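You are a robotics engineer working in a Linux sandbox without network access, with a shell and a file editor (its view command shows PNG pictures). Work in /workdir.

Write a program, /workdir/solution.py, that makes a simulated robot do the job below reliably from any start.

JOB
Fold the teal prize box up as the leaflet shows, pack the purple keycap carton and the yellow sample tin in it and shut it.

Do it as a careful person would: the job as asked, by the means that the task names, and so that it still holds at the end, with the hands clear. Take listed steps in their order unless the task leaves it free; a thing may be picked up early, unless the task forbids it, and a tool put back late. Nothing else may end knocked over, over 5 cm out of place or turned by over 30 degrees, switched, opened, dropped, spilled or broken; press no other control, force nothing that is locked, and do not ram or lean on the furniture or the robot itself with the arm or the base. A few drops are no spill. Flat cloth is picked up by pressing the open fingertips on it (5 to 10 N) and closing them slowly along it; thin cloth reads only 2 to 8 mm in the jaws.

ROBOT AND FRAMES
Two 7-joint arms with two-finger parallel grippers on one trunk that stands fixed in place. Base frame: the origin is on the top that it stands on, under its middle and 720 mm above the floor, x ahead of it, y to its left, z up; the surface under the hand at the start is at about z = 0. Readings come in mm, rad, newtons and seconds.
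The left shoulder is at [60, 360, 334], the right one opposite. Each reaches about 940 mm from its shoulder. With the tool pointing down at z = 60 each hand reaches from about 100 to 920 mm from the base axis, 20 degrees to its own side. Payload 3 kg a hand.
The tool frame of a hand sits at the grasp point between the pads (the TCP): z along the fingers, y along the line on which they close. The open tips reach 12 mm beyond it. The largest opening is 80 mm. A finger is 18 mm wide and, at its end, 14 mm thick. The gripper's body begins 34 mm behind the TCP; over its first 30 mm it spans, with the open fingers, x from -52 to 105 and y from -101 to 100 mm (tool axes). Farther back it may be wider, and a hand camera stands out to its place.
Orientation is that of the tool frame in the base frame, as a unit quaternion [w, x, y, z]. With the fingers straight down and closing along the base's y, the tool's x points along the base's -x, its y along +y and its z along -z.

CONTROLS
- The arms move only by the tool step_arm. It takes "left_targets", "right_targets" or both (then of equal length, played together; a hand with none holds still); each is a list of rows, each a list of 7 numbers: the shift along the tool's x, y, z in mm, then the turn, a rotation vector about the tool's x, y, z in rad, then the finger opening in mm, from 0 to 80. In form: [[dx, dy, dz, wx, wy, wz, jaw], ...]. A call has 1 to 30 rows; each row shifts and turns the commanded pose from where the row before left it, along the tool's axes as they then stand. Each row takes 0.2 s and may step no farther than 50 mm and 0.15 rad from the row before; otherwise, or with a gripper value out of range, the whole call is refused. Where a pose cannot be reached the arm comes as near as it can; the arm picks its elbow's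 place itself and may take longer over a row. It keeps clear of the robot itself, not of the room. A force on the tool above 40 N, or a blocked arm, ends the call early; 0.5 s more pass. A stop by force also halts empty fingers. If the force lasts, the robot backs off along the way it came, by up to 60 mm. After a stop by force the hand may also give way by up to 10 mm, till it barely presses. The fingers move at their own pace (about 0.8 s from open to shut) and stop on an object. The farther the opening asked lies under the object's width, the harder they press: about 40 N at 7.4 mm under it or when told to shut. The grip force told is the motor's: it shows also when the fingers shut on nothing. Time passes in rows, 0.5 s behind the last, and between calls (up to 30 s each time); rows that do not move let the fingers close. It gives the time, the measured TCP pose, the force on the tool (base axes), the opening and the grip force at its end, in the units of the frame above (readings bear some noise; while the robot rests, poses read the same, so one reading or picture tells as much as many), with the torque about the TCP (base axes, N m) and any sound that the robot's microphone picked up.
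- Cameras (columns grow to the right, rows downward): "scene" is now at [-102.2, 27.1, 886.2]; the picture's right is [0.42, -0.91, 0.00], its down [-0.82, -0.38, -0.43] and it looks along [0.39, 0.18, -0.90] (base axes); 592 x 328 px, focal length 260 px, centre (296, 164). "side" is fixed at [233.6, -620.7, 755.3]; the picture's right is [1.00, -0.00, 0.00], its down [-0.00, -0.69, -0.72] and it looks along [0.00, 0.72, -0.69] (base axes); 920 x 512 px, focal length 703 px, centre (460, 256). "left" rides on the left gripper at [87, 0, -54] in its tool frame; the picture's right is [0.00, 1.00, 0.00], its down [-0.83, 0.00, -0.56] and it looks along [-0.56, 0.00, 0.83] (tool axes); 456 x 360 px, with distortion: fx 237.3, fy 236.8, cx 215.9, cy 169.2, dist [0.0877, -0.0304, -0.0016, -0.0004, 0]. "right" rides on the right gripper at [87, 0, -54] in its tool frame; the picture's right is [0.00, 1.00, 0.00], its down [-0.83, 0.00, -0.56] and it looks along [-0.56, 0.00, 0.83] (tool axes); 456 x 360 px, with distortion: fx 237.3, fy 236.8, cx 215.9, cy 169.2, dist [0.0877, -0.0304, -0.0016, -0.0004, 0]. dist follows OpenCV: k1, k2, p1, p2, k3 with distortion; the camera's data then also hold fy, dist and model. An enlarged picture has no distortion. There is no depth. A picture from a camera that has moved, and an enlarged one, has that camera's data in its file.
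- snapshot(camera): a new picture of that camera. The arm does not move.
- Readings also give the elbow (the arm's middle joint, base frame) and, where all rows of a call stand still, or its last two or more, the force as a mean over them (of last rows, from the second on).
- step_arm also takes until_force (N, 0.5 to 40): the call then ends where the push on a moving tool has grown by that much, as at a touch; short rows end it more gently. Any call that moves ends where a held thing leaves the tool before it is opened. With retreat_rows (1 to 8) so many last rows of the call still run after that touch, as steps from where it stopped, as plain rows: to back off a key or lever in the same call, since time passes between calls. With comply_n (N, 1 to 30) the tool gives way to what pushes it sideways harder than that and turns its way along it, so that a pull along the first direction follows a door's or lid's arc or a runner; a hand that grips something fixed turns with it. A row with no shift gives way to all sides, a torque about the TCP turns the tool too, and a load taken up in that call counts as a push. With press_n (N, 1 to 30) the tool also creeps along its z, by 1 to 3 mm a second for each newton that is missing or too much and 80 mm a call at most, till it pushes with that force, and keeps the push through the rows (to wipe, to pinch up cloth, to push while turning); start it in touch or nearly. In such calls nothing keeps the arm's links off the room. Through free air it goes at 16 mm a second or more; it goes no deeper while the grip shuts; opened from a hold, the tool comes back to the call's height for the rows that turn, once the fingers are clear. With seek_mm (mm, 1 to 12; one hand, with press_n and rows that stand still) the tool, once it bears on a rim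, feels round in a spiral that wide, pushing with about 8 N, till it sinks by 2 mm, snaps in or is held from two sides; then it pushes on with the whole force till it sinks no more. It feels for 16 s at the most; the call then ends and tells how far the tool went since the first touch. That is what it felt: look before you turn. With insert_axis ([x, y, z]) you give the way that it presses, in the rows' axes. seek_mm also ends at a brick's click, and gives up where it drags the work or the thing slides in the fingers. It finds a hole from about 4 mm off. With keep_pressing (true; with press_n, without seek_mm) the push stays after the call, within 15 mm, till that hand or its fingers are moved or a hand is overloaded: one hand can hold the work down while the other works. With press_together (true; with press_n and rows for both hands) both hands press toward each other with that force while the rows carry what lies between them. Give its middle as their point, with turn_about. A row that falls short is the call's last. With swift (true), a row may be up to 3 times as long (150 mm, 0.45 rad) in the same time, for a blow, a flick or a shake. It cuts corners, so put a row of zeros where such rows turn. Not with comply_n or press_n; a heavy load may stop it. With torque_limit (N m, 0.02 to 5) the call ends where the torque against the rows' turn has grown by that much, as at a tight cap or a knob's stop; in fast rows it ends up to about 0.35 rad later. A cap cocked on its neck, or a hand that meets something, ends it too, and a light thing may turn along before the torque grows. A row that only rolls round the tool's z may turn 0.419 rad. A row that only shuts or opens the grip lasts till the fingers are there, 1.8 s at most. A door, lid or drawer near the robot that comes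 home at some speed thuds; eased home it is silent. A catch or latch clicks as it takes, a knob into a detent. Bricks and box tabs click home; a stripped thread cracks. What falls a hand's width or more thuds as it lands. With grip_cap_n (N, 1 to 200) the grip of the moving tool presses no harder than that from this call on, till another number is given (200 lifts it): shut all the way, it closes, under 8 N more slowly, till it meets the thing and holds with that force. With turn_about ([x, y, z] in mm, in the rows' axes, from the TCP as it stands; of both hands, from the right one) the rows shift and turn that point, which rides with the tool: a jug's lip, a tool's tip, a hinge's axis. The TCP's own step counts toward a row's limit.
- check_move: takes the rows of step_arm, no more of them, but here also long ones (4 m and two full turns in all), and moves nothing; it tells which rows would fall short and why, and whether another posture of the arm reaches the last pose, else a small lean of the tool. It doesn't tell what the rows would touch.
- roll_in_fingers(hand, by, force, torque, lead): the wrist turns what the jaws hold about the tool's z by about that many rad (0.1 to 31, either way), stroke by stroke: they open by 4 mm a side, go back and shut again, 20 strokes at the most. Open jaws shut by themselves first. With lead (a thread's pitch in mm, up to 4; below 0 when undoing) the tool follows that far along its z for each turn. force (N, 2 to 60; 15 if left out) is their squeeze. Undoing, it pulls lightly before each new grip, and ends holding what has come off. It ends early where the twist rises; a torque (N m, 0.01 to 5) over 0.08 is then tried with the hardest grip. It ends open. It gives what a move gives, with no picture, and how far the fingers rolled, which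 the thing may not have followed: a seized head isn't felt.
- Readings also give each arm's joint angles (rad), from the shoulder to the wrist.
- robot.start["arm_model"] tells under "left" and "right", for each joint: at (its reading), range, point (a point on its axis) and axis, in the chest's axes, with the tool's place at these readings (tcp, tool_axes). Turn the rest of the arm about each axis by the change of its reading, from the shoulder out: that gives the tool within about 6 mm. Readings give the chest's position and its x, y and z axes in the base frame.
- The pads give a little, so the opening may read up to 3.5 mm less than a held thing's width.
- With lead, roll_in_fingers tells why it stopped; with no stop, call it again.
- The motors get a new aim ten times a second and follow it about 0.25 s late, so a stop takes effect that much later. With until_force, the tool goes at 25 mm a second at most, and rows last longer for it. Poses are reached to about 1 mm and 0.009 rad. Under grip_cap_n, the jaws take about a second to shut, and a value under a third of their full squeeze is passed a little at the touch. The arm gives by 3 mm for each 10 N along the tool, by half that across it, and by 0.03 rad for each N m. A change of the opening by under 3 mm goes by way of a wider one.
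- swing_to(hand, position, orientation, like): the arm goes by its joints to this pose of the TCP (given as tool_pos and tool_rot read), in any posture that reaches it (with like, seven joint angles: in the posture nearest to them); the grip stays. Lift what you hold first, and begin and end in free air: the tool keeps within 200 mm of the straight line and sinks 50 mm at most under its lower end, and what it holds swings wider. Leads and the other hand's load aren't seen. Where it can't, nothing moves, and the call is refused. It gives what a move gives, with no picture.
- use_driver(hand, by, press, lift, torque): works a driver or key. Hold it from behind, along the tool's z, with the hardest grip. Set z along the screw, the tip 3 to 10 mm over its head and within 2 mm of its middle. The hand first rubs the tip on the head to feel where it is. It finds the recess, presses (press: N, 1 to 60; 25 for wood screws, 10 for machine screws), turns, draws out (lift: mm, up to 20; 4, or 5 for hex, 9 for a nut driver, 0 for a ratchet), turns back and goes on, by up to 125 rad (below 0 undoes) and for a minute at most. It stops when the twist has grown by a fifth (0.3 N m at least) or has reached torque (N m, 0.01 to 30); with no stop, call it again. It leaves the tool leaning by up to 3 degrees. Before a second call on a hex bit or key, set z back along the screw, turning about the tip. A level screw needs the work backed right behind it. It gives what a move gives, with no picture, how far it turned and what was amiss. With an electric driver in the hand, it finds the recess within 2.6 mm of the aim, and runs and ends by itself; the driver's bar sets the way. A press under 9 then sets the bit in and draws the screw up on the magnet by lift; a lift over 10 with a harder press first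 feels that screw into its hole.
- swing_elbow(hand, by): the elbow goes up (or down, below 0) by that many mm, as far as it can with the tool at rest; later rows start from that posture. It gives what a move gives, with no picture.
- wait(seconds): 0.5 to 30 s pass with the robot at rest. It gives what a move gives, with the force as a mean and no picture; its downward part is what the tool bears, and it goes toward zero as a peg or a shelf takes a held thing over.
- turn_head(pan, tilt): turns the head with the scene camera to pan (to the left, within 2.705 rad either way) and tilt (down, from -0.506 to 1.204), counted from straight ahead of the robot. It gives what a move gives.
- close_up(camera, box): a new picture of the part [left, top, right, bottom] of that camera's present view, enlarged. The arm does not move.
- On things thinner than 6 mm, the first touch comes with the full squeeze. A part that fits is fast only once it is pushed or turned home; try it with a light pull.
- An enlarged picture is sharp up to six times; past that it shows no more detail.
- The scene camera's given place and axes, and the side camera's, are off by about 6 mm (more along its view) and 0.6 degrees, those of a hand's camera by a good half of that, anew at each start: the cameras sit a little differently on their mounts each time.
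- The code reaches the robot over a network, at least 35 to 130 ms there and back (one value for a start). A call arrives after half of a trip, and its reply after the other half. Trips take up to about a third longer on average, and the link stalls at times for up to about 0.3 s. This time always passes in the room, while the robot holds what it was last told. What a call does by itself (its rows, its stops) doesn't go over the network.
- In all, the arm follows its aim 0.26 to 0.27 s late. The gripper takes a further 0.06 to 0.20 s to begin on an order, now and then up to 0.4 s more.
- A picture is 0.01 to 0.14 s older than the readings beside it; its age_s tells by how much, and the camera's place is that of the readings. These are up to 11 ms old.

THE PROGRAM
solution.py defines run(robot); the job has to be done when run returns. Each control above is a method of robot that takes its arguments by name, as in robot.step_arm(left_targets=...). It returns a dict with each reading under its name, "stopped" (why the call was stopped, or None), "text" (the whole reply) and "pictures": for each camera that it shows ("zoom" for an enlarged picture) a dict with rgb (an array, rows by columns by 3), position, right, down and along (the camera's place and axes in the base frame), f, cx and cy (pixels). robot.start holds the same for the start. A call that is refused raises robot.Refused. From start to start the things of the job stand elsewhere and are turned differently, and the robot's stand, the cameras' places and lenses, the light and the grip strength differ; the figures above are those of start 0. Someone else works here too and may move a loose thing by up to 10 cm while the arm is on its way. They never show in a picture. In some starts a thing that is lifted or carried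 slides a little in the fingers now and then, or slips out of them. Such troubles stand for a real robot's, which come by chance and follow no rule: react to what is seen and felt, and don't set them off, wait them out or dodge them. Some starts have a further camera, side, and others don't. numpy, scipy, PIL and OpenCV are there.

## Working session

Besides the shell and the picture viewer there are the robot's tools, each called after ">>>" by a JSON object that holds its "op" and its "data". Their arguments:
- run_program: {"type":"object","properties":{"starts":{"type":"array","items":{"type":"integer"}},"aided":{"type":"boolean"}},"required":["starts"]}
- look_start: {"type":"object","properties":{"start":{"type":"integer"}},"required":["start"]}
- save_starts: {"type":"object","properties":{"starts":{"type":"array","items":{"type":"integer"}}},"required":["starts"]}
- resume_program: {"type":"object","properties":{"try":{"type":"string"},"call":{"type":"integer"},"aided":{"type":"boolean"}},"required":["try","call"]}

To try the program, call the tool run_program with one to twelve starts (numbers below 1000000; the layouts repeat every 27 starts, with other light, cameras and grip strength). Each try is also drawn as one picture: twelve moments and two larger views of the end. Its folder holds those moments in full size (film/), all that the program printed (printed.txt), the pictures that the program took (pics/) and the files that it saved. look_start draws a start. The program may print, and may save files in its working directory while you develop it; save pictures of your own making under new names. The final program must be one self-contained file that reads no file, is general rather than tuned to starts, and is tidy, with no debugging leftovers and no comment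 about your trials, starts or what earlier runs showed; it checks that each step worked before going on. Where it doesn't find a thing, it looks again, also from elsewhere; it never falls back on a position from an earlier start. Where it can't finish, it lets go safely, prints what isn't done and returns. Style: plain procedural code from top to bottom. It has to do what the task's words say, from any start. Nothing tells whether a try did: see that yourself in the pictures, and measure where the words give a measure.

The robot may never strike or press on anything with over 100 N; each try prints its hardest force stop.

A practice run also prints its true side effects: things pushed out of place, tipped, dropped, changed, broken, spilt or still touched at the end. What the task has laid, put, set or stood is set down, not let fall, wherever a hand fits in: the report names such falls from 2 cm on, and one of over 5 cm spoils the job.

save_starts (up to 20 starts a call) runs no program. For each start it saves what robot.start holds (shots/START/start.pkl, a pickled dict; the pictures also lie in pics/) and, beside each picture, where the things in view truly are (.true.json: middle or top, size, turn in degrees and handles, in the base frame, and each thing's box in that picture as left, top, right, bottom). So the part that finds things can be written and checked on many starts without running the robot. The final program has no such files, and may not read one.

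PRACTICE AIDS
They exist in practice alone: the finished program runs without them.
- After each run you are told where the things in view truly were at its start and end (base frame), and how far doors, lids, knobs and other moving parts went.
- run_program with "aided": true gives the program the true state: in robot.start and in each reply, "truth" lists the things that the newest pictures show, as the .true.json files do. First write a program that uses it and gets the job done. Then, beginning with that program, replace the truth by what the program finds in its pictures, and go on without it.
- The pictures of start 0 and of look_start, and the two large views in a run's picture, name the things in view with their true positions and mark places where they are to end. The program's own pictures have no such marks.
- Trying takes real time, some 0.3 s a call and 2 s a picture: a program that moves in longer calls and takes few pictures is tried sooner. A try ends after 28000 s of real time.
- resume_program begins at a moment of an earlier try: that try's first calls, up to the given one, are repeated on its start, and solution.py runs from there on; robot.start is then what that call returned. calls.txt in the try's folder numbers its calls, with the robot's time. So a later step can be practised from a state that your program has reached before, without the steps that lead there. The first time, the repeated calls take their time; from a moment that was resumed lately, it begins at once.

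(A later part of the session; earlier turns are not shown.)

```bash
cd /workdir && cat src/g_run.py src/dbg.py fake.py
```

```text
# ---------------------------------------------------------------- the job

SIDES = ['left side', 'right side']
EARS = ['left front ear', 'right front ear', 'left back ear', 'right back ear']
WINGS = ['left lid wing', 'right lid wing']
STAGES = [SIDES, EARS, ['front wall'], ['back wall'], WINGS + ['lid flap'], *[[name] for name in PRIZES], ['lid']]
ENOUGH = {**dict.fromkeys(SIDES, 62), **dict.fromkeys(EARS, 62), **dict.fromkeys(WINGS, 82),
          'front wall': 85, 'back wall': 12, 'lid flap': 42, 'lid': 86}


def is_done(name):
    return name not in state['prizes'] if name in PRIZES else state['bends'].get(name, 0) >= ENOUGH[name]


def step_for(name):
    """What a step asks of the hands, the function that does it, and the folding angles that it may end at, the expected first."""
    bends = state['bends']

    def angles(expected):
        return [{name: angle} for angle in (expected, *np.arange(0., 121, 4))]

    if name in PRIZES:
        return dict(put_step(name), act=put_in, outcomes=[{}])
    if name in EARS:
        return dict(ear_step(name, bends), act=fold_ear, outcomes=angles(85))
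    if name == 'back wall':
        return dict(back_step(bends), act=fold_back, outcomes=angles(22)[:14])
    if name == 'front wall':
        sprung = [{name: front, 'wall top': top, 'inner wall': inner} for front, top, inner in (
            (0, 0, 0), (0, 18, 6), (15, 30, 10), (30, 40, 25), (50, 40, 58), (70, 60, 70))]
        shut = dict.fromkeys([name, 'wall top', 'inner wall', *SIDES, *EARS[:2]], 90.)
        return dict(front_step(bends), act=fold_front, outcomes=[shut, *sprung])
    if name == 'lid':
        ajar = [{'back wall': back, name: lid, 'lid flap': flap} for back, lid, flap in (
            (89, 93, 85), (88, 84, 85), (88, 76, 85), (85, 65, 60), (75, 55, 60), (60, 50, 60), (45, 25, 60))]
        return dict(lid_step(bends), act=shut_lid, outcomes=[*ajar, {}])
    peak, rest = (132, 77) if name in SIDES else (168, 93) if name in WINGS else (108, 57)
    return dict(flat_step(name, peak, bends), act=fold_flat, outcomes=angles(rest))


def rate(name, step, poses):
    """Scores and plans for a step at these poses of the box; no panel that it raises may lie under the robot's stand."""
    rim = rim_points({**state['bends'], name: state['bends'].get(name, 0) + 15})
    free = np.nonzero(lookup(state['stand'], placed(poses, rim[rim[:, 2] > 4])).min(-1) > -4)[0]
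    found = dict(zip(free, assignments(step, poses[free]))) if len(free) else {}
    return [found.get(i, (-99., None)) for i in range(len(poses))]


def choose_place(steps, shunned):
    """A pose of the grid that is easy to get to and serves these steps well, and the best of their scores there."""
    effort, before, room = pose_graph(state['bends'])
    poses = POSES.reshape(-1, 3)
    price = effort / (50 if is_flat() else 150) + np.clip(20 - room, 0, None) / 3
    for pose in shunned:
        price[pose_distance(poses, pose) < 45] += 8
    free = np.nonzero((room > 3) & np.isfinite(effort))[0]
    free = free[np.argsort(price[free] / 2 - state['random'].gumbel(size=len(free)))]
    best = (-99., None, -99.)
    for batch in np.split(free, [400, 1000, 2000, 3500, 5000])[:-1]:
        if len(batch) == 0 or best[2] > 14:
            break
        scores = np.array([[score for score, plan in rate(name, step, poses[batch])] for name, step in steps.items()])
        value = scores.max(0) + 4 * (scores > 12).sum(0) - price[batch]
        if value.max() > best[0] and scores[:, value.argmax()].max() > 0:
            best = value.max(), batch[value.argmax()], scores[:, value.argmax()].max()
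    if best[1] is None:
        raise Trouble('there is no place where the arms could work on the box')
    log('PLACE', poses[best[1]] * [1, 1, 57.3], 'score %.0f effort %.0f room %.0f free %d' % (best[2], effort[best[1]], room[best[1]], len(free)))  #D
    return best[1:]


def carry_out(name, step, plan):
    """Try a step once, then look at what came of it."""
    views = []
    try:
        if name in PRIZES and not state['held']:
            pick_up(name, step['pick'])
        take_places(plan)
        step['act'](plan)
        leave_places(plan)
        views = [picture(role['hand']) for role in plan.values()]
    except Trouble as why:
        print('%s: %s' % (name, why))
        back_off()
    views = see_box(step['outcomes'], views)
    if state['held'] and not holds_prize(state['held']['hand']):
        state['held'] = None
    if name in PRIZES and not state['held']:
        state['prizes'][name] = pose = see_prize(name, views)
        if (np.abs((pose - state['pose']) * [1, 1, 0] @ pose_axes(state['pose']))[:2] < [75, 60]).all():
            del state['prizes'][name]
        update_map()


def work_through(names):
    """Do these steps in whichever order suits. Where the arms cannot get at any of them, slide the box first."""
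    tries, goal, wanted, shunned = dict.fromkeys(names, 0), None, 10., []
    for turn in range(16 + 4 * len(names)):
        steps = {name: step_for(name) for name in names if not is_done(name) and tries[name] < 5}
        if not steps:
            break
        for name, step in steps.items():
            for option in step['worker'] + step.get('holder', []):
                option['cost'] = option.get('cost', 0) + state['random'].normal(0, 3 * min(tries[name], 2))
        rated = {name: rate(name, step, state['pose'][None])[0] for name, step in steps.items()}
        name = max(rated, key=lambda name: rated[name][0])
        score, plan = rated[name]
        score -= 8 * sum(pose_distance(pose, state['pose']) < 45 for pose in shunned[1:])
        if score < wanted and (goal is None or pose_distance(POSES.reshape(-1, 3)[goal], state['pose']) < 15):
            shunned += [] if goal is None else [state['pose']]
            goal, best = choose_place(steps, shunned)
            wanted = min(best - 3, 4 if is_flat() else 12)
        if plan and score >= wanted:
            trace_plan(name, score, plan)  #D
            tries[name] += 1
            carry_out(name, steps[name], plan)
            shunned += [] if is_done(name) else [state['pose']]
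            goal, wanted = None, 10.
            continue
        try:
            slide(way_to(goal, pose_graph(state['bends'])[1]))
        except Trouble as why:
            print('sliding the box: %s' % why)
            back_off()
            shunned.append(POSES.reshape(-1, 3)[goal])
            goal = None
        see_box()
    if not all(map(is_done, names)):
        raise Trouble('a step would not work')


def give_up():
    """Put back a prize that is still in the hand, and get the arms out of the way."""
    back_off()
    held = state['held']
    if held:
        travel({OTHER[held['hand']]: HOME, held['hand']: held['q'][0]})
        set_down(held['hand'], *held['origin'])
        rise(held['hand'])
    park()


def run(robot):
    state.update(robot=robot, random=np.random.default_rng(0), clicks=0, held=None, pose=np.zeros(3), bends={},
                 prizes=dict.fromkeys(PRIZES), heights=np.zeros(SHAPE[:2]), mounts=np.zeros((3, 6)), whites=np.ones((3, 3), 'f4'))
    note(robot.start)
    state['aim'] = {hand: tool_pose(hand) for hand in HANDS}
    state['jaw'] = dict.fromkeys(HANDS, 80.)
    try:
        survey()
        for names in STAGES:
            work_through(names)
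        print('The box is folded, packed and shut.')
    except Trouble as why:
        print('Not finished, since %s. Not done: %s.' % (why, ', '.join(name for names in STAGES for name in names if not is_done(name))))
        try:
            give_up()
        except Trouble as why:
            print('The arms could not be put away, since %s.' % why)


# ---- debugging layer
import time, pickle, builtins
np.set_printoptions(precision=1, suppress=True, linewidth=200)
LOG = open('log.txt', 'w')
FULL = open('full.txt', 'w')
TRUE = {}
def log(*a): builtins.print(*a, file=LOG, flush=True)
def print(*a): log('PRINT', *a); builtins.print(*a)
def absorb(reply):
    for t in reply.get('truth') or []: TRUE[t['name'].replace('teal prize box', '').strip()] = t
_note = note
def note(reply):
    builtins.print(reply['text'], '\n', file=FULL, flush=True)
    absorb(reply)
    return _note(reply)
_view_of = view_of
def view_of(camera, reply):
    absorb(reply); state['npic'] = state.get('npic', 0) + 1
    return dict(_view_of(camera, reply), raw=(camera, {'pictures': reply['pictures']}, {k: v for k, v in state['reply'].items() if 'joint a' in k or 'opening' in k}))
def true_bends():
    return {n: t['now'] for n, t in TRUE.items() if 'now' in t}
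def true_pose():
    b = TRUE['']; return np.array([b['centre'][0], b['centre'][1], np.radians(b['yaw'])])
def short(n): return ''.join(w[0] for w in n.split()).upper()
def angles():
    if '' not in TRUE: return ''
    return ' '.join(f"{short(n)}={a:.0f}" for n, a in sorted(true_bends().items()) if abs(a) > 0.4) + ' @' + str([TRUE[''].get(k) for k in ('centre', 'yaw', 'tilt')]).replace('.0', '')
def trace_move(hand, p, reply):
    B = pose_axes(state.get('pose', np.zeros(3))).T; m = tool_pose(hand)[0]; c = state.get('pose', np.zeros(3)) * [1, 1, 0]
    extra = [l[:130] for l in reply['text'].split('\n') if l and not l.startswith(('left_', 'right_', 'chest', 'head', 't:', 'stopped', 'stops so', 'left joints', 'right joints')) and 'changed by as' not in l]
    stop = 'STOP ' + str(reply['stopped'])[11:70] if reply['stopped'] else ''
    log(f"  t{reply['t']:.0f} {hand[0]}", B @ (m - c), 'e', B @ (m - p), 'F', B @ reading(hand, 'contact_force'), 'j', reply[hand + '_opening'], stop, extra or '')
def trace_swing(hand, q, reply):
    d = np.abs(joints(hand) - q).max()
    log(f"  t{reply['t']:.0f} {hand[0]} swing dq {d:.2f} e", tool_pose(hand)[0] - aim(hand)[0], reply['stopped'] or '')
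def ang(text=''): log('    >', text, angles(), state['reply'].get('sound') or '')
def pose_error(pose, true):
    return np.append(((pose - true) * [1, 1, 0] @ pose_axes(true))[:2], np.degrees(wrapped(pose[2] - true[2])))
def dump(kind, views, **more):
    state['ndump'] = state.get('ndump', 0) + 1
    pickle.dump(dict(kind=kind, raw=[v['raw'] for v in views], true=dict(TRUE), **{k: state[k] for k in ('pose', 'bends', 'mounts', 'whites')},
                     heights=state['heights'].astype('f2'), **more), open('look%03d.pkl' % state['ndump'], 'wb'))
    return state['ndump']
def trace_look(kind, fit, views, outcome=None):
    err = pose_error(fit['pose'], true_pose()) if '' in TRUE else ''
    log('LOOK', dump(kind, views, outcome=outcome), kind, 'pic', state['npic'], 'share %.2f len %d' % (fit['share'], fit['length']), 'moved', pose_error(fit['pose'], state['pose']), 'err', err,
        {short(n): (round(float(a)), round(float(fit['bends'][n])), true_bends().get(n)) for n, a in (outcome or {}).items()} or '')
def trace_prize(name, seen, views):
    t = TRUE.get(name); err = pose_error(seen, np.array([*t['centre'][:2], np.radians(t['yaw'])])) if t and seen is not None else seen
    log('PRIZE', dump(name, views), name, 'score %.2f' % state.get('score', 0), 'err', err)
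def trace_plan(name, score, plan):
    log('PLAN', name, round(score), 't', state['reply']['t'], state['pose'] * [1, 1, 57.3], {r: (plan[r]['hand'], plan[r]['spot'].round(), plan[r]['keys'][1][1][:, 0], plan[r]['keys'][1][1][:, 2]) for r in plan})
def trace_route(case, spare):
    k = spare.min(1).argmax(); log('NOROUTE', case[0], [q.round(2).tolist() for q in case[1:]], 'spare %.0f at %d' % (spare[k].min(), spare[k].argmin()))
    pickle.dump((case, {k: state.get(k) for k in ('pose', 'bends', 'heights', 'table top', 'prizes', 'board')}), open('route%d.pkl' % (time.time() * 100 % 1e7), 'wb'))
import sys, os, pickle, time, builtins
os.makedirs('/workdir/tmp/fake', exist_ok=True); os.chdir('/workdir/tmp/fake')
src = open('/workdir/solution.py').read()
ROOMS = pickle.load(open('/workdir/tmp/rooms.pkl', 'rb'))
def one(s, seed=0):
    G = {}
    exec(src.replace("'log.txt'", f"'log{s}.txt'").replace("'full.txt'", "'/dev/null'").replace('default_rng(0)', f'default_rng({seed})'), G)
    np, state, chain, follow, Rotation = G['np'], G['state'], G['chain'], G['follow'], G['Rotation']
    events = []; rng = np.random.default_rng(seed); worst = {'slack': 99, 'around': 99, 'arms': 99}
    class Robot:
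        class Refused(Exception): pass
        def __init__(s):
            s.q = {h: G['HOME'].copy() for h in G['HANDS']}; s.jaw = {h: 80. for h in s.q}; s.t = 0; s.calls = 0; s.thick = {h: 3 for h in s.q}; s.start = s.reply()
        def reply(s, stopped=None, text=''):
            s.calls += 1; r = {'t': s.t, 'stopped': stopped, 'text': text}
            for h, q in s.q.items():
                p, R = chain(h, q)[:2]
                r |= {h + '_tool_pos': p, h + '_tool_rot': np.roll(Rotation.from_matrix(R).as_quat(), 1), h + '_joint angles': q, h + '_opening': s.jaw[h], h + '_contact_force': np.zeros(3)}
            return r
        def watch(s, h):
            balls = chain(h, s.q[h])[2]
            now = {'slack': G['slack'](s.q[h]), 'around': (G['lookup'](state['space'], balls[5:]) - G['RADII'][5:]).min(), 'arms': G['ball_gap'](balls, chain(G['OTHER'][h], s.q[G['OTHER'][h]])[2])}
                if v < -2 and not (k == 'around' and s.thick[h] > 9): events.append(f'!{k}{v:.0f}')
        def step_arm(s, left_targets=None, right_targets=None, **m):
            h, rows = ('left', left_targets) if left_targets else ('right', right_targets)
            p, R = chain(h, s.q[h])[:2]; assert len(rows) <= 30
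            for i, r in enumerate(rows):
                assert np.linalg.norm(r[:3]) <= 50 and np.linalg.norm(r[3:6]) <= .15 and 0 <= r[6] <= 80, r
                p = p + R @ r[:3]; R = R @ Rotation.from_rotvec(r[3:6]).as_matrix(); s.t += .2
                if np.any(r[:6]): s.q[h] = follow(h, s.q[h], p, R)
                s.jaw[h] = max(r[6], s.thick[h]) if r[6] < 45 else r[6]
                if G['slack'](s.q[h]) < -3 or np.linalg.norm(chain(h, s.q[h])[0] - p) > 3:
                    s.q[h] = np.clip(s.q[h], G['LOW'], G['HIGH']); events.append('!REACH'); G['log']('REACH', h, s.q[h].round(2).tolist(), np.linalg.svd(chain(h, s.q[h])[3])[1][-1]); return s.reply(text='out of reach')
                if i % 4 == 3 or i == len(rows) - 1: s.watch(h)
                if 'until_force' in m and i + 1 >= min(len(rows) * (.46 if len(rows) < 28 else .9), 28): return s.reply(f'row {i + 1} line')
            s.t += .6; return s.reply()
        def swing_to(s, hand, position, like, orientation):
            q0 = s.q[hand]
            for q in np.linspace(q0, like, 6): s.q[hand] = q; s.watch(hand)
            s.t += 2.5; return s.reply()
        def wait(s, seconds): s.t += seconds; return s.reply()
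    robot = Robot(); room = pickle.loads(pickle.dumps(ROOMS[s]))
    def survey(): state.update(room); G['update_map']()
    def see_box(outcomes=({},), views=()):
        G['park'](); ok = not state.pop('trouble', False)
        state['bends'] = state['bends'] | (outcomes[0] if ok else {}); state['ok'] = ok
        state['pose'] = state['pose'] + rng.normal(size=3) * [1, 1, .006] * (6 if G['is_flat']() else 2); return []
    def see_prize(name, views): return state['pose'].copy() if state['ok'] else state['prizes'][name]
    def wrap(name, before=None, after=None):
        f = G[name]
        def g(*a, **k):
            if before: before(*a)
            r = f(*a, **k)
            if after: after(*a)
            return r
        G[name] = g
    G.update(survey=survey, see_box=see_box, see_prize=see_prize, check_box=lambda hands: None, picture=lambda c: None, trace_prize=lambda *a: None,
             find_prize=lambda v, n, w: state['prizes'][n].copy())
    G['print'] = lambda *a: (events.append('<' + ' '.join(map(str, a))[:90] + '>'), G['log'](*a))
    wrap('trace_plan', lambda n, sc, p: events.append(f"{G['short'](n)}{sc:.0f}"))
    wrap('slide', lambda w: events.append('~'), lambda w: events.append('%.0f' % G['pose_distance'](w[0], state['pose'])))
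    wrap('back_off', lambda: state.update(trouble=True))
    wrap('pick_up', lambda n, r: (robot.thick.update({r['hand']: 48}), events.append(str(r['hold']))))
    wrap('put_in', None, lambda p: robot.thick.update(left=3, right=3))
    t = time.time(); G['run'](robot)
    out = []
    for e in events:
        if out and e[0] == '!' and out[-1][:4] == e[:4]: out[-1] = max(e, out[-1], key=lambda x: (len(x), x))
        else: out.append(e)
    builtins.print(s, 'sim %d calls %d cpu %d:' % (robot.t, robot.calls, time.time() - t), ' '.join(out).replace('~ ', '~').replace('<The box is folded, packed and shut.>', 'OK'), flush=True)
if __name__ == '__main__':
    seed = int(os.environ.get('SEED', 0))
    for s in map(int, sys.argv[1:]): one(s, seed)
```

```bash
cd /workdir && cat src/d2_see.py src/d3_room.py
```

```text
# ---------------------------------------------------------------- pictures

CAMERAS = ('scene', 'left', 'right')
SHOT_AXES = ('right', 'down', 'along')
MOUNT_DOUBT = np.array([[4., 4., 6., 0.007, 0.007, 0.007], [2.3, 2.3, 3.5, 0.004, 0.004, 0.004], [2.3, 2.3, 3.5, 0.004, 0.004, 0.004]])
STAND = np.array([(x, side * 360, z, r) for side in (1, -1) for x, z, r in (
    (-25, 0, 112), (55, 0, 100), (30, 70, 92), (60, 140, 82), (60, 210, 82), (60, 270, 90), (60, 334, 100))] + [
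    (min(5, 26 - 0.2 * z), 0, z, 54 if z < 160 else 30 - z / 100) for z in range(0, 740, 20)], float)


def robot_balls(camera):
    """Balls that cover what a camera may see of the robot."""
    balls = [STAND]
    for hand in HANDS:
        p, R, centres, _ = chain(hand, joints(hand))
        balls.append(np.column_stack([centres, RADII + 12])[:FIRST_WRIST if hand == camera else None])
        half = reading(hand, 'opening') / 2
        fingers = np.array([(0, side * y, z, r) for side in (1, -1) for y, z, r in (
            (half + 7, 4, 15), (half + 8, -7, 16), (half + 13, -19, 19), (half + 18, -32, 23), (20, -58, 36), (65, -58, 36))])
        balls.append(np.column_stack([p + fingers[:, :3] @ R.T, fingers[:, 3]]))
    return np.concatenate(balls)


def mounted(view, mounts):
    """The view with its camera's place corrected for the way that the camera sits on its mount."""
    (origin, axes), mount = view['told'], mounts[view['camera']]
    return dict(view, origin=origin + axes @ mount[:3], axes=axes @ Rotation.from_rotvec(mount[3:]).as_matrix())


def view_of(camera, reply):
    """A picture without distortion, with its camera's data and a mask of where nothing is in the way."""
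    shot = next(iter(reply['pictures'].values()))
    focal, centre = np.array([shot['f'], shot.get('fy', shot['f'])]), np.array([shot['cx'], shot['cy']])
    image = np.dstack([shot['rgb'], np.ones(shot['rgb'].shape[:2])]).astype('f4')
    if 'dist' in shot:
        image = cv2.undistort(image, np.array([[focal[0], 0, centre[0]], [0, focal[1], centre[1]], [0, 0, 1]]), np.array(shot['dist']))
    view = {'camera': CAMERAS.index(camera), 'told': (np.array(shot['position']), np.array([shot[name] for name in SHOT_AXES]).T),
            'focal': focal, 'centre': centre - 0.5, 'rgb': image[..., :3],
            'clear': ndimage.binary_erosion(image[..., 3] > 0.99, iterations=2)}
    view = mounted(view, state['mounts'])
    pixels = np.stack(np.meshgrid(np.arange(1.5, image.shape[1], 4), np.arange(1.5, image.shape[0], 4)), -1)
    rays = np.dstack([(pixels - centre) / focal, np.ones(pixels.shape[:2])]) @ view['axes'].T
    view['rays'] = rays / np.linalg.norm(rays, axis=-1, keepdims=True)
    balls = robot_balls(camera) - np.append(view['origin'], 0)
    reach = np.sqrt(np.maximum((balls[:, :3] ** 2).sum(1) - balls[:, 3] ** 2, 1))
    hide(view, (view['rays'] @ (balls[:, :3] / reach[:, None]).T).max(-1) > 1)
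    hide_tall_things(view)
    return add_colours(view)


def hide(view, rays):
    view['clear'] &= ~np.kron(rays, np.ones((4, 4), bool))


def hide_tall_things(view):
    levels = np.arange(5, min(view['origin'][2], 275), 15)
    steps = (levels - view['origin'][2])[:, None, None, None] / np.minimum(view['rays'][..., 2:], -0.01)
    under = lookup(ndimage.maximum_filter(state['heights'], 3), view['origin'] + steps * view['rays'])
    hide(view, (under > np.maximum(levels, 35)[:, None, None]).any(0))


def add_colours(view):
    """Maps that are above zero where the picture shows a colour."""
    rgb = view['rgb'] / state['whites'][view['camera']]
    r, g, b = np.moveaxis(rgb, -1, 0)
    bright = rgb.max(-1) + 12
    view['teal'] = (np.minimum(g, b) - r) / bright - 0.23
    view['pale'] = view['teal'] + 0.14
    view['purple'] = np.minimum(b - g - 0.11 * bright, r - g - 0.025 * bright) / bright
    view['yellow'] = np.minimum(g - b - 0.34 * bright, g - r + 0.23 * bright) / bright
    view['vivid'] = np.minimum(np.ptp(rgb, axis=-1) / bright - 0.36, bright / 100 - 0.4)
    view['plain'] = np.minimum(0.05 - np.ptp(cv2.blur(rgb, (5, 5)), axis=-1) / bright, bright / 100 - 0.7)
    return view


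def project(view, points):
    """Pixels of points, and the size of a pixel at each."""
    local = (points - view['origin']) @ view['axes']
    depth = np.maximum(local[..., 2:], 1)
    return view['centre'] + view['focal'] * local[..., :2] / depth, depth[..., 0] / view['focal'][0]


def at_pixels(image, pixels):
    column, row = (np.clip(pixels[..., i] + 0.5, 0, image.shape[1 - i] - 1).astype(int) for i in (0, 1))
    return image[row, column]


def votes(views, colour, points):
    """For each view and point: 1 where it shows the colour, -1 where it shows something else, 0 where it shows nothing."""
    return np.array([at_pixels(np.where(view[colour] > 0, 1, -1).astype('i1') * view['clear'], project(view, points)[0])
                     for view in views])


def poses_around(pose, reach, step, swing, turn):
    shifts, turns = np.arange(-reach, reach + step / 2, step), np.radians(np.arange(-swing, swing + turn / 2, turn))
    return pose + np.stack(np.meshgrid(shifts, shifts, turns), -1).reshape(-1, 3)


def best_match(views, colour, inside, outside, poses, pass_mark=0.):
    """The pose at which the inside points show a colour and the outside points do not, and its score.

    Each view adds up to 1 to the score, less the pass mark.
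    """
    points = np.vstack([inside, outside])
    weights = np.concatenate([np.full(len(part), sign * 0.5 / max(len(part), 1)) for sign, part in ((1, inside), (-1, outside))])
    scores = []
    for part in np.array_split(poses, len(poses) // 2000 + 1):
        seen = votes(views, colour, placed(part, points))
        scores.extend(seen.sum(0) @ weights - pass_mark * np.abs(seen).sum(0) @ np.abs(weights))
    best = poses[np.array(scores) >= max(scores) - 1e-6]
    return best[pose_distance(best, best.mean(0)).argmin()], max(scores)


# ---------------------------------------------------------------- seeing the box

RIM = np.concatenate([(part['rim'] + np.roll(part['rim'], -1, 0)) / 2 for part in PANELS.values()])
RIM_WAY = np.concatenate([np.roll(part['rim'], -1, 0) - part['rim'] for part in PANELS.values()]) / 14
RIM_PANEL = np.concatenate([[name] * len(part['rim']) for name, part in PANELS.items()])


def folded(points, pose, bends):
    """Points of the flat sheet, one for each point of its rim, put where they are on the folded box."""
    moved = np.empty_like(points)
    for name, (R, t) in panel_frames(bends).items():
        moved[..., RIM_PANEL == name, :] = points[..., RIM_PANEL == name, :] @ R.T + t
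    return placed(pose, moved)


def silhouette(view, pose, bends):
    mask = np.zeros(view['clear'].shape, 'u1')
    for name, (R, t) in panel_frames(bends).items():
        rim = PANELS[name]['rim']
        pixels, size = project(view, placed(pose, np.vstack([rim - 1.5 * UP, rim + 1.5 * UP]) @ R.T + t))
        pixels = pixels[size > 0.1]
        if len(pixels):
            cv2.fillConvexPoly(mask, cv2.convexHull(np.round(pixels * 16).astype('i4')), 1, shift=4)
    return mask > 0


def find_edges(view, pose, bends, reach):
    """For the rim points on the box's outline in a view: which they are, the way outward, and where along it the teal ends."""
    (pixels, ahead, face), (size, _, _) = project(view, folded(np.stack([RIM, RIM + RIM_WAY, RIM + 1.5 * UP]), pose, bends))
    outward = (ahead - pixels) @ [[0, 1], [-1, 0]]
    outward /= np.linalg.norm(outward, axis=1, keepdims=True) + 1e-9
    mask = silhouette(view, pose, bends)
    probe = outward * np.maximum(2.2, 3 / size)[:, None]
    outward *= np.where(at_pixels(mask, pixels + probe), -1, 1)[:, None]
    chosen = np.nonzero(np.all([at_pixels(view['clear'], pixels + outward * (gap / size)[:, None]) for gap in (-4, 0, 4)] + [
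        ~at_pixels(mask, pixels + outward * np.maximum(2.2, gap / size)[:, None]) for gap in (3, 6, 9)] + [size > 0.1], 0))[0]
    pixels, outward, size = pixels[chosen], outward[chosen], size[chosen]
    thickness = np.abs(((face[chosen] - pixels) * outward).sum(1))
    gaps = np.linspace(-reach, reach, 61)
    line = pixels[:, None] + outward[:, None] * (thickness[:, None] + gaps / size[:, None])[..., None]
    teal = ndimage.map_coordinates(view['teal'], [line[..., 1], line[..., 0]], order=1)
    ends = (teal[:, :-1] > 0) & (teal[:, 1:] <= 0) & at_pixels(view['clear'], line)[:, 1:]
    gap = np.where(ends, gaps[:-1] + (gaps[1] - gaps[0]) * teal[:, :-1] / np.maximum(teal[:, :-1] - teal[:, 1:], 1e-6), 99)
    gap = np.take_along_axis(gap, np.abs(gap).argmin(1)[:, None], 1)[:, 0]
    return {'chosen': chosen, 'outward': outward * size[:, None], 'gap': gap, 'noise': 2 + 1.2 * size}


def fit_box(views, pose, bends, doubt, calibrate=False):
    """Fit the box's pose and folding angles, and the cameras' mounts if asked, to the box's outline in these views.

    The result also tells the share of the outline that was found where it should be, and the length of that outline.
    """
    names = [name for name in bends if bends[name]]
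    first = np.concatenate([pose, [bends[name] for name in names], state['mounts'].ravel()])
    doubts = np.concatenate([[doubt, doubt, doubt / 150], [3.] * len(names), MOUNT_DOUBT.ravel() if calibrate else []])

    def unpacked(values):
        return {'pose': values[:3], 'bends': {**bends, **dict(zip(names, values[3:]))}, 'mounts': values[-18:].reshape(3, 6)}

    def outline(values, edges):
        fit = unpacked(values)
        points = folded(RIM, fit['pose'], fit['bends'])
        return np.concatenate([(project(mounted(view, fit['mounts']), points[edge['chosen']])[0] * edge['outward']).sum(1)
                               for view, edge in zip(views, edges)])

    values = first.copy()
    for reach in np.maximum(doubt * np.array([1, 0.8, 0.55, 0.33, 0, 0, 0]), 6):
        fit = unpacked(values)
        edges = [find_edges(mounted(view, fit['mounts']), fit['pose'], fit['bends'], reach) for view in views]
        gap, noise = (np.concatenate([edge[key] for edge in edges]) for key in ('gap', 'noise'))
        weight = (gap < 99) / noise ** 2 / (1 + (4 * gap / reach) ** 2)
        now = outline(values, edges)
        slopes = 100 * np.array([outline(values + step, edges) - now for step in np.eye(len(doubts), len(first)) * doubts[:, None] / 100])
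        drift = (values - first)[:len(doubts)] / doubts
        values[:len(doubts)] += doubts * np.linalg.solve(slopes * weight @ slopes.T + np.eye(len(doubts)), slopes @ (weight * gap) - drift)
    state['edges'] = edges  #D
    return dict(unpacked(values), share=(np.abs(gap) < 4).sum() / max(len(gap), 1), length=14 * len(gap))


def search_box(views, bends, poses):
    """The pose among these, or near one of them, that puts most of the box where the views show teal."""
    points = np.concatenate([(0.8 * part['rim'][::3] + 0.2 * part['rim'].mean(0)) @ R.T + t
                             for part, (R, t) in zip(PANELS.values(), panel_frames(bends).values())])
    pose = best_match(views, 'teal', points, points[:0], poses.reshape(-1, 3))[0]
    return best_match(views, 'teal', points, points[:0], poses_around(pose, 25, 5, 9, 3))[0]


def best_outcome(views, pose, outcomes):
    """The set of folding angles that suits the views best; of equally good ones, the nearest to the first."""
    scores = [-6. * sum(abs(outcome[name] - outcomes[0][name]) for name in outcome) for outcome in outcomes]
    for view in views:
        worth = np.where(view['teal'] > 0, 1, -1) * view['clear'] * project(view, pose * [1, 1, 0])[1].clip(0, 4) ** 2
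        scores = np.add(scores, [worth[silhouette(view, pose, state['bends'] | outcome)].sum() for outcome in outcomes])
    return outcomes[np.argmax(scores)]


def balance_whites(views):
    """Take the grey of the table in front of the robot as each camera's white."""
    ground = CELLS[50:85, 65:115].reshape(-1, 3)
    for camera in range(3):
        colours = [at_pixels(view['rgb'], pixels)[at_pixels(view['clear'] & (view['vivid'] < -0.18), pixels)]
                   for view in views if view['camera'] == camera for pixels in project(view, ground)[:1]]
        white = np.median(np.concatenate([np.ones((1, 3)), *colours]), 0)
        state['whites'][camera] = white / white.mean()
    for view in views:
        add_colours(view)


# ---------------------------------------------------------------- seeing the room

PRIZES = {'purple keycap carton': {'colour': 'purple', 'size': np.array([50., 95.]), 'across': -32.},
          'yellow sample tin': {'colour': 'yellow', 'size': np.array([48., 78.]), 'across': 34.5}}
DRAWINGS = [(u, w) for w in (236, 151) for u in (-150, -50, 50, 150)] + [(-155, 62), (-27, 60), (127, 56)]
MARGINS = [(u, w) for w in (236, 151) for u in (-205, -100, 0, 100, 205)] + [
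    (u, w) for w in (275, 195, 107) for u in (-150, -50, 50, 150)] + [(-95, 60), (45, 60), (80, 60), (185, 56)]


def local_cells(pose):
    """Each cell of the map in the axes of a thing."""
    return np.moveaxis((CELLS - pose * [1, 1, 0]) @ pose_axes(pose), -1, 0)[:2]


def cells_under_box():
    mask = np.zeros(SHAPE[:2], 'u1')
    for name, (R, t) in panel_frames(state['bends']).items():
        corners = placed(state['pose'], PANELS[name]['outline'] @ R.T + t)
        cv2.fillPoly(mask, [np.round((corners - CORNER)[:, 1::-1] / CELL).astype('i4')], 1)
    return mask > 0


def find_leaflet(views):
    """Heights of the leaflet on its stand, which is told by the pattern of its drawings."""
    drawings, margins = (np.array([(u, 0.485 * w - 99, 0.875 * w) for u, w in spots]) for spots in (DRAWINGS, MARGINS))
    pose = best_match(views, 'pale', drawings, margins, poses_around(np.array([250., 0, 0]), 550, 25, 175, 10))[0]
    drawings, margins = ((points[:, None] + [(0, 0, 0), (16, 0, 0), (-16, 0, 0), (0, 5, 9), (0, -5, -9)]).reshape(-1, 3)
                         for points in (drawings, margins))
    near = [poses_around(pose + placed(pose * UP, shift * U), 25, 5, 10, 2.5) for shift in (-100, -50, 0, 50, 100)]
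    pose, score = best_match(views, 'pale', drawings, margins, np.vstack(near))
    state['leaflet'] = pose, score  #D
    u, v = local_cells(pose)
    return np.clip(1.9 * (v + 106), 0, 272) * (np.abs(u) < 218) * (v < 104) * (score > 0.3)


def find_prize(views, name, within):
    """The pose of a prize in a part of the map, or None."""
    colour, half = PRIZES[name]['colour'], PRIZES[name]['size'] / 2
    rim = np.array([(a, b) for a in np.linspace(-1, 1, 5) for b in np.linspace(-1, 1, 9) if max(abs(a), abs(b)) == 1])

    def rings(*gaps):
        return np.array([[*point, 15.5] for gap in gaps for point in rim * (half + gap)])

    spots = CELLS[within & ndimage.binary_dilation((votes(views, colour, CELLS + 15 * UP) > 0).any(0))]
    if len(spots) == 0:
        return None
    poses = (spots[:, None] + np.outer(np.radians(np.arange(0, 180, 15)), UP)).reshape(-1, 3)
    pose = best_match(views, colour, rings(-7), rings(12, 30), poses, 0.55)[0]
    for reach in (9, 3):
        pose, score = best_match(views, colour, rings(-1, -3, -6), rings(1.5, 4, 7, 10), poses_around(pose, reach, reach / 4, reach, reach / 4), 0.3)
    state['score'] = score  #D
    return pose if score > 0.15 else None


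def find_table(views, covered):
    """The table top: the convex shape round the box and the plain grey that goes on from it."""
    plain = ndimage.binary_opening((votes(views, 'plain', CELLS) > 0).any(0), iterations=3)
    parts = ndimage.label(plain | ndimage.binary_dilation(covered, iterations=3))[0]
    top = np.isin(parts, parts[covered]) & plain | ndimage.binary_erosion(covered, iterations=6)
    hull = cv2.convexHull(np.argwhere(top)[:, ::-1].astype('i4'))
    return cv2.fillConvexPoly(np.zeros(SHAPE[:2], 'u1'), hull, 1) > 0


def find_other_things(views, within):
    """Heights of whatever else lies on the table: all the space that no view can see through, if it shows some colour."""
    for view in views:
        box = ndimage.binary_dilation(silhouette(view, state['pose'], state['bends']) & (view['pale'] > 0), iterations=2)
        view['bare'] = ndimage.binary_opening(view['plain'] > 0, iterations=2) | box
    heights = np.zeros(SHAPE[:2])
    for z in range(0, 100, 10):
        seen = votes(views, 'bare', CELLS + (z + 3) * UP)
        heights[within & (seen.max(0) < 1) & (seen.min(0) < 0) & (heights >= z)] = z + 10
    parts = ndimage.label(ndimage.binary_opening(heights > 0, iterations=2))[0]
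    coloured = (parts > 0) & np.isin(parts, parts[(votes(views, 'vivid', CELLS + 10 * UP) > 0).any(0)])
    things = ndimage.binary_fill_holes(ndimage.binary_closing(coloured, iterations=2))
    return ndimage.grey_dilation(np.maximum(ndimage.grey_closing(heights, 7), 10) * things, 3)


def cells_within(pose, size):
    u, v = local_cells(pose)
    return (np.abs(u) < size[0] / 2) & (np.abs(v) < size[1] / 2)


def update_map(with_prizes=True):
    heights = state['heights'].copy()
    if with_prizes:
        heights[cells_within(state['board'], (166, 166))] = 8
        for name, pose in state['prizes'].items():
            heights[cells_within(pose, PRIZES[name]['size'] + 8)] = 25
    map_room(heights, state['table top'])


# ---------------------------------------------------------------- looking

TOUR = np.array([[0.1, -0.8, 0., 2.45, 0., 1.5, -1.47], [0.45, -0.2, 0., 2., 0., 1.35, -2.75], [-0.8, -0.23, 0., 2., 0., 1.35, -3.3]])


def picture(camera):
    return view_of(camera, state['robot'].snapshot(camera=camera))


def close_up(points):
    """An enlarged picture of these points from the head."""
    pixels = project(state['overview'], points)[0]
    size = np.array(state['overview']['clear'].shape[::-1])
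    low = np.clip(pixels.min(0) - 14, 0, size - 60)
    return view_of('scene', state['robot'].close_up(camera='scene', box=[*low.tolist(), *np.clip(pixels.max(0) + 14, low + 60, size).tolist()]))


def tour(variant):
    """Pictures of the table from the head and from high postures of the free hands. Each variant looks from elsewhere."""
    views = []
    park()
    for pan in (0.5 * variant, -0.5 * variant, 0.) if variant else (0.,):
        note(state['robot'].turn_head(pan=pan, tilt=1.2))
        views.append(picture('scene'))
    state['overview'] = views[-1]
    for hand in free_hands():
        for q in TOUR + variant * np.array([-0.12, 0, 0, 0, 0, 0, 0.9]):
            travel({hand: q})
            views.append(picture(hand))
        park()
    return views


def survey():
    """Find the box, the prizes, the table and what else is on it, and learn how the cameras sit on their mounts."""
    map_room(270. * (CELLS[..., 0] > 380), np.ones(SHAPE[:2], bool))
    for hand in HANDS:
        rise(hand, 400)
    views = []
    for variant in range(3):
        views += tour(variant)
        if make_out_room(views):
            return update_map()
    raise Trouble('the box or a prize is not to be found')


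def make_out_room(views):
    balance_whites(views)
    state['heights'] = find_leaflet(views)
    for view in views:
        hide_tall_things(view)
    fit = max((fit_box(views, search_box(views, {}, poses), {}, 30, True) for poses in np.split(POSES[::2, ::2], 4, 2)),
              key=lambda fit: fit['share'])
    if fit['share'] < 0.75:
        return False
    state['pose'], state['mounts'] = fit['pose'], fit['mounts']
    views = [mounted(view, fit['mounts']) for view in views]
    state['prizes'] = {name: find_prize(views, name, np.ones(SHAPE[:2], bool)) for name in PRIZES}
    if any(pose is None for pose in state['prizes'].values()):
        return False
    carton, tin = state['prizes'].values()
    state['board'] = np.append((carton + tin)[:2] / 2, np.arctan2(*(tin - carton)[1::-1]))
    state['board'] += placed(state['board'] * UP, -12 * V)
    state['table top'] = find_table(views, cells_under_box())
    others = find_other_things(views, state['table top'] & ~cells_within(state['board'], (190, 190)))
    state['heights'] = np.maximum(state['heights'], others)
    return True


def see_box(outcomes=({},), views=()):
    """Get the arms out of the way and find the box again, and which of these sets of folding angles it has come to."""
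    park()
    pose, bends = state['pose'], state['bends'] | outcomes[0]
    views = [close_up(placed(pose, np.vstack([rim_points(bends), rim_points(state['bends'])]))), *views]
    for attempt in range(4):
        if attempt:
            views = views + tour(attempt - 2) if attempt > 1 else [views[0], picture('scene')]
            pose = search_box(views, bends, poses_around(state['pose'], 140, 20, 60 * attempt, 10))
        for doubt in (20, 8):
            pose = fit_box(views, pose, bends, doubt)['pose']
            outcome = best_outcome(views, pose, outcomes)
            bends = state['bends'] | outcome
        fit = fit_box(views, pose, bends, 8)
        trace_look('park', fit, views, outcome)  #D
        if fit['share'] > 0.75 - 0.05 * attempt and fit['length'] > 300:
            state['pose'], state['bends'] = fit['pose'], bends
            return views
    raise Trouble('the box is not to be found')


def check_box(hands):
    """Look at the box once more from the hands above it."""
    views = [picture(hand) for hand in hands]
    fit = fit_box(views, state['pose'], state['bends'], 10)
    trace_look('hover', fit, views)  #D
    if fit['length'] > 100 and fit['share'] < 0.55 or pose_distance(fit['pose'], state['pose']) > 20:
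        raise Trouble('the box is not where it was')
    state['pose'] = fit['pose']


def see_prize(name, views):
    """Find a prize again, in these views or else from farther round."""
    for attempt in range(4):
        pose = find_prize(views, name, state['table top'])
        if pose is not None:
            return pose
        views = views + (tour(attempt - 1) if attempt else [picture('scene')])
    raise Trouble('the %s is not to be found' % name)
```

View /workdir/start0/pics/000_side.png

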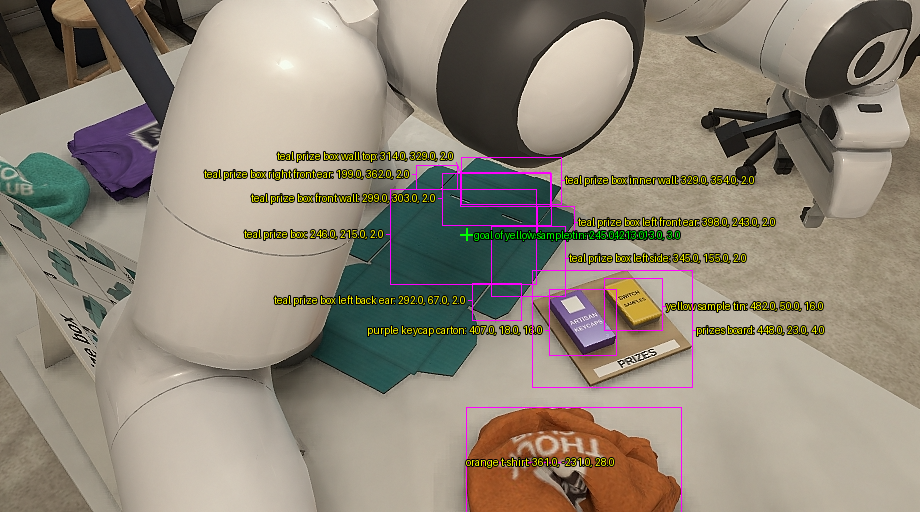

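```bash
cd /workdir; ls tmp/fake | head -50; cat last.sh
```

```text
log0.txt
log1.txt
log11.txt
log12.txt
log2.txt
log23.txt
log3.txt
log4.txt
log5.txt
log6.txt
log7.txt
log8.txt
log9.txt
route492563.pkl
route493364.pkl
route493787.pkl
route494173.pkl
route494681.pkl
route502381.pkl
route503068.pkl
route503468.pkl
route504306.pkl
route505111.pkl
route506501.pkl
route508107.pkl
#!/bin/sh
ls -d runs/* | tail -${1:-1} | head -1
```

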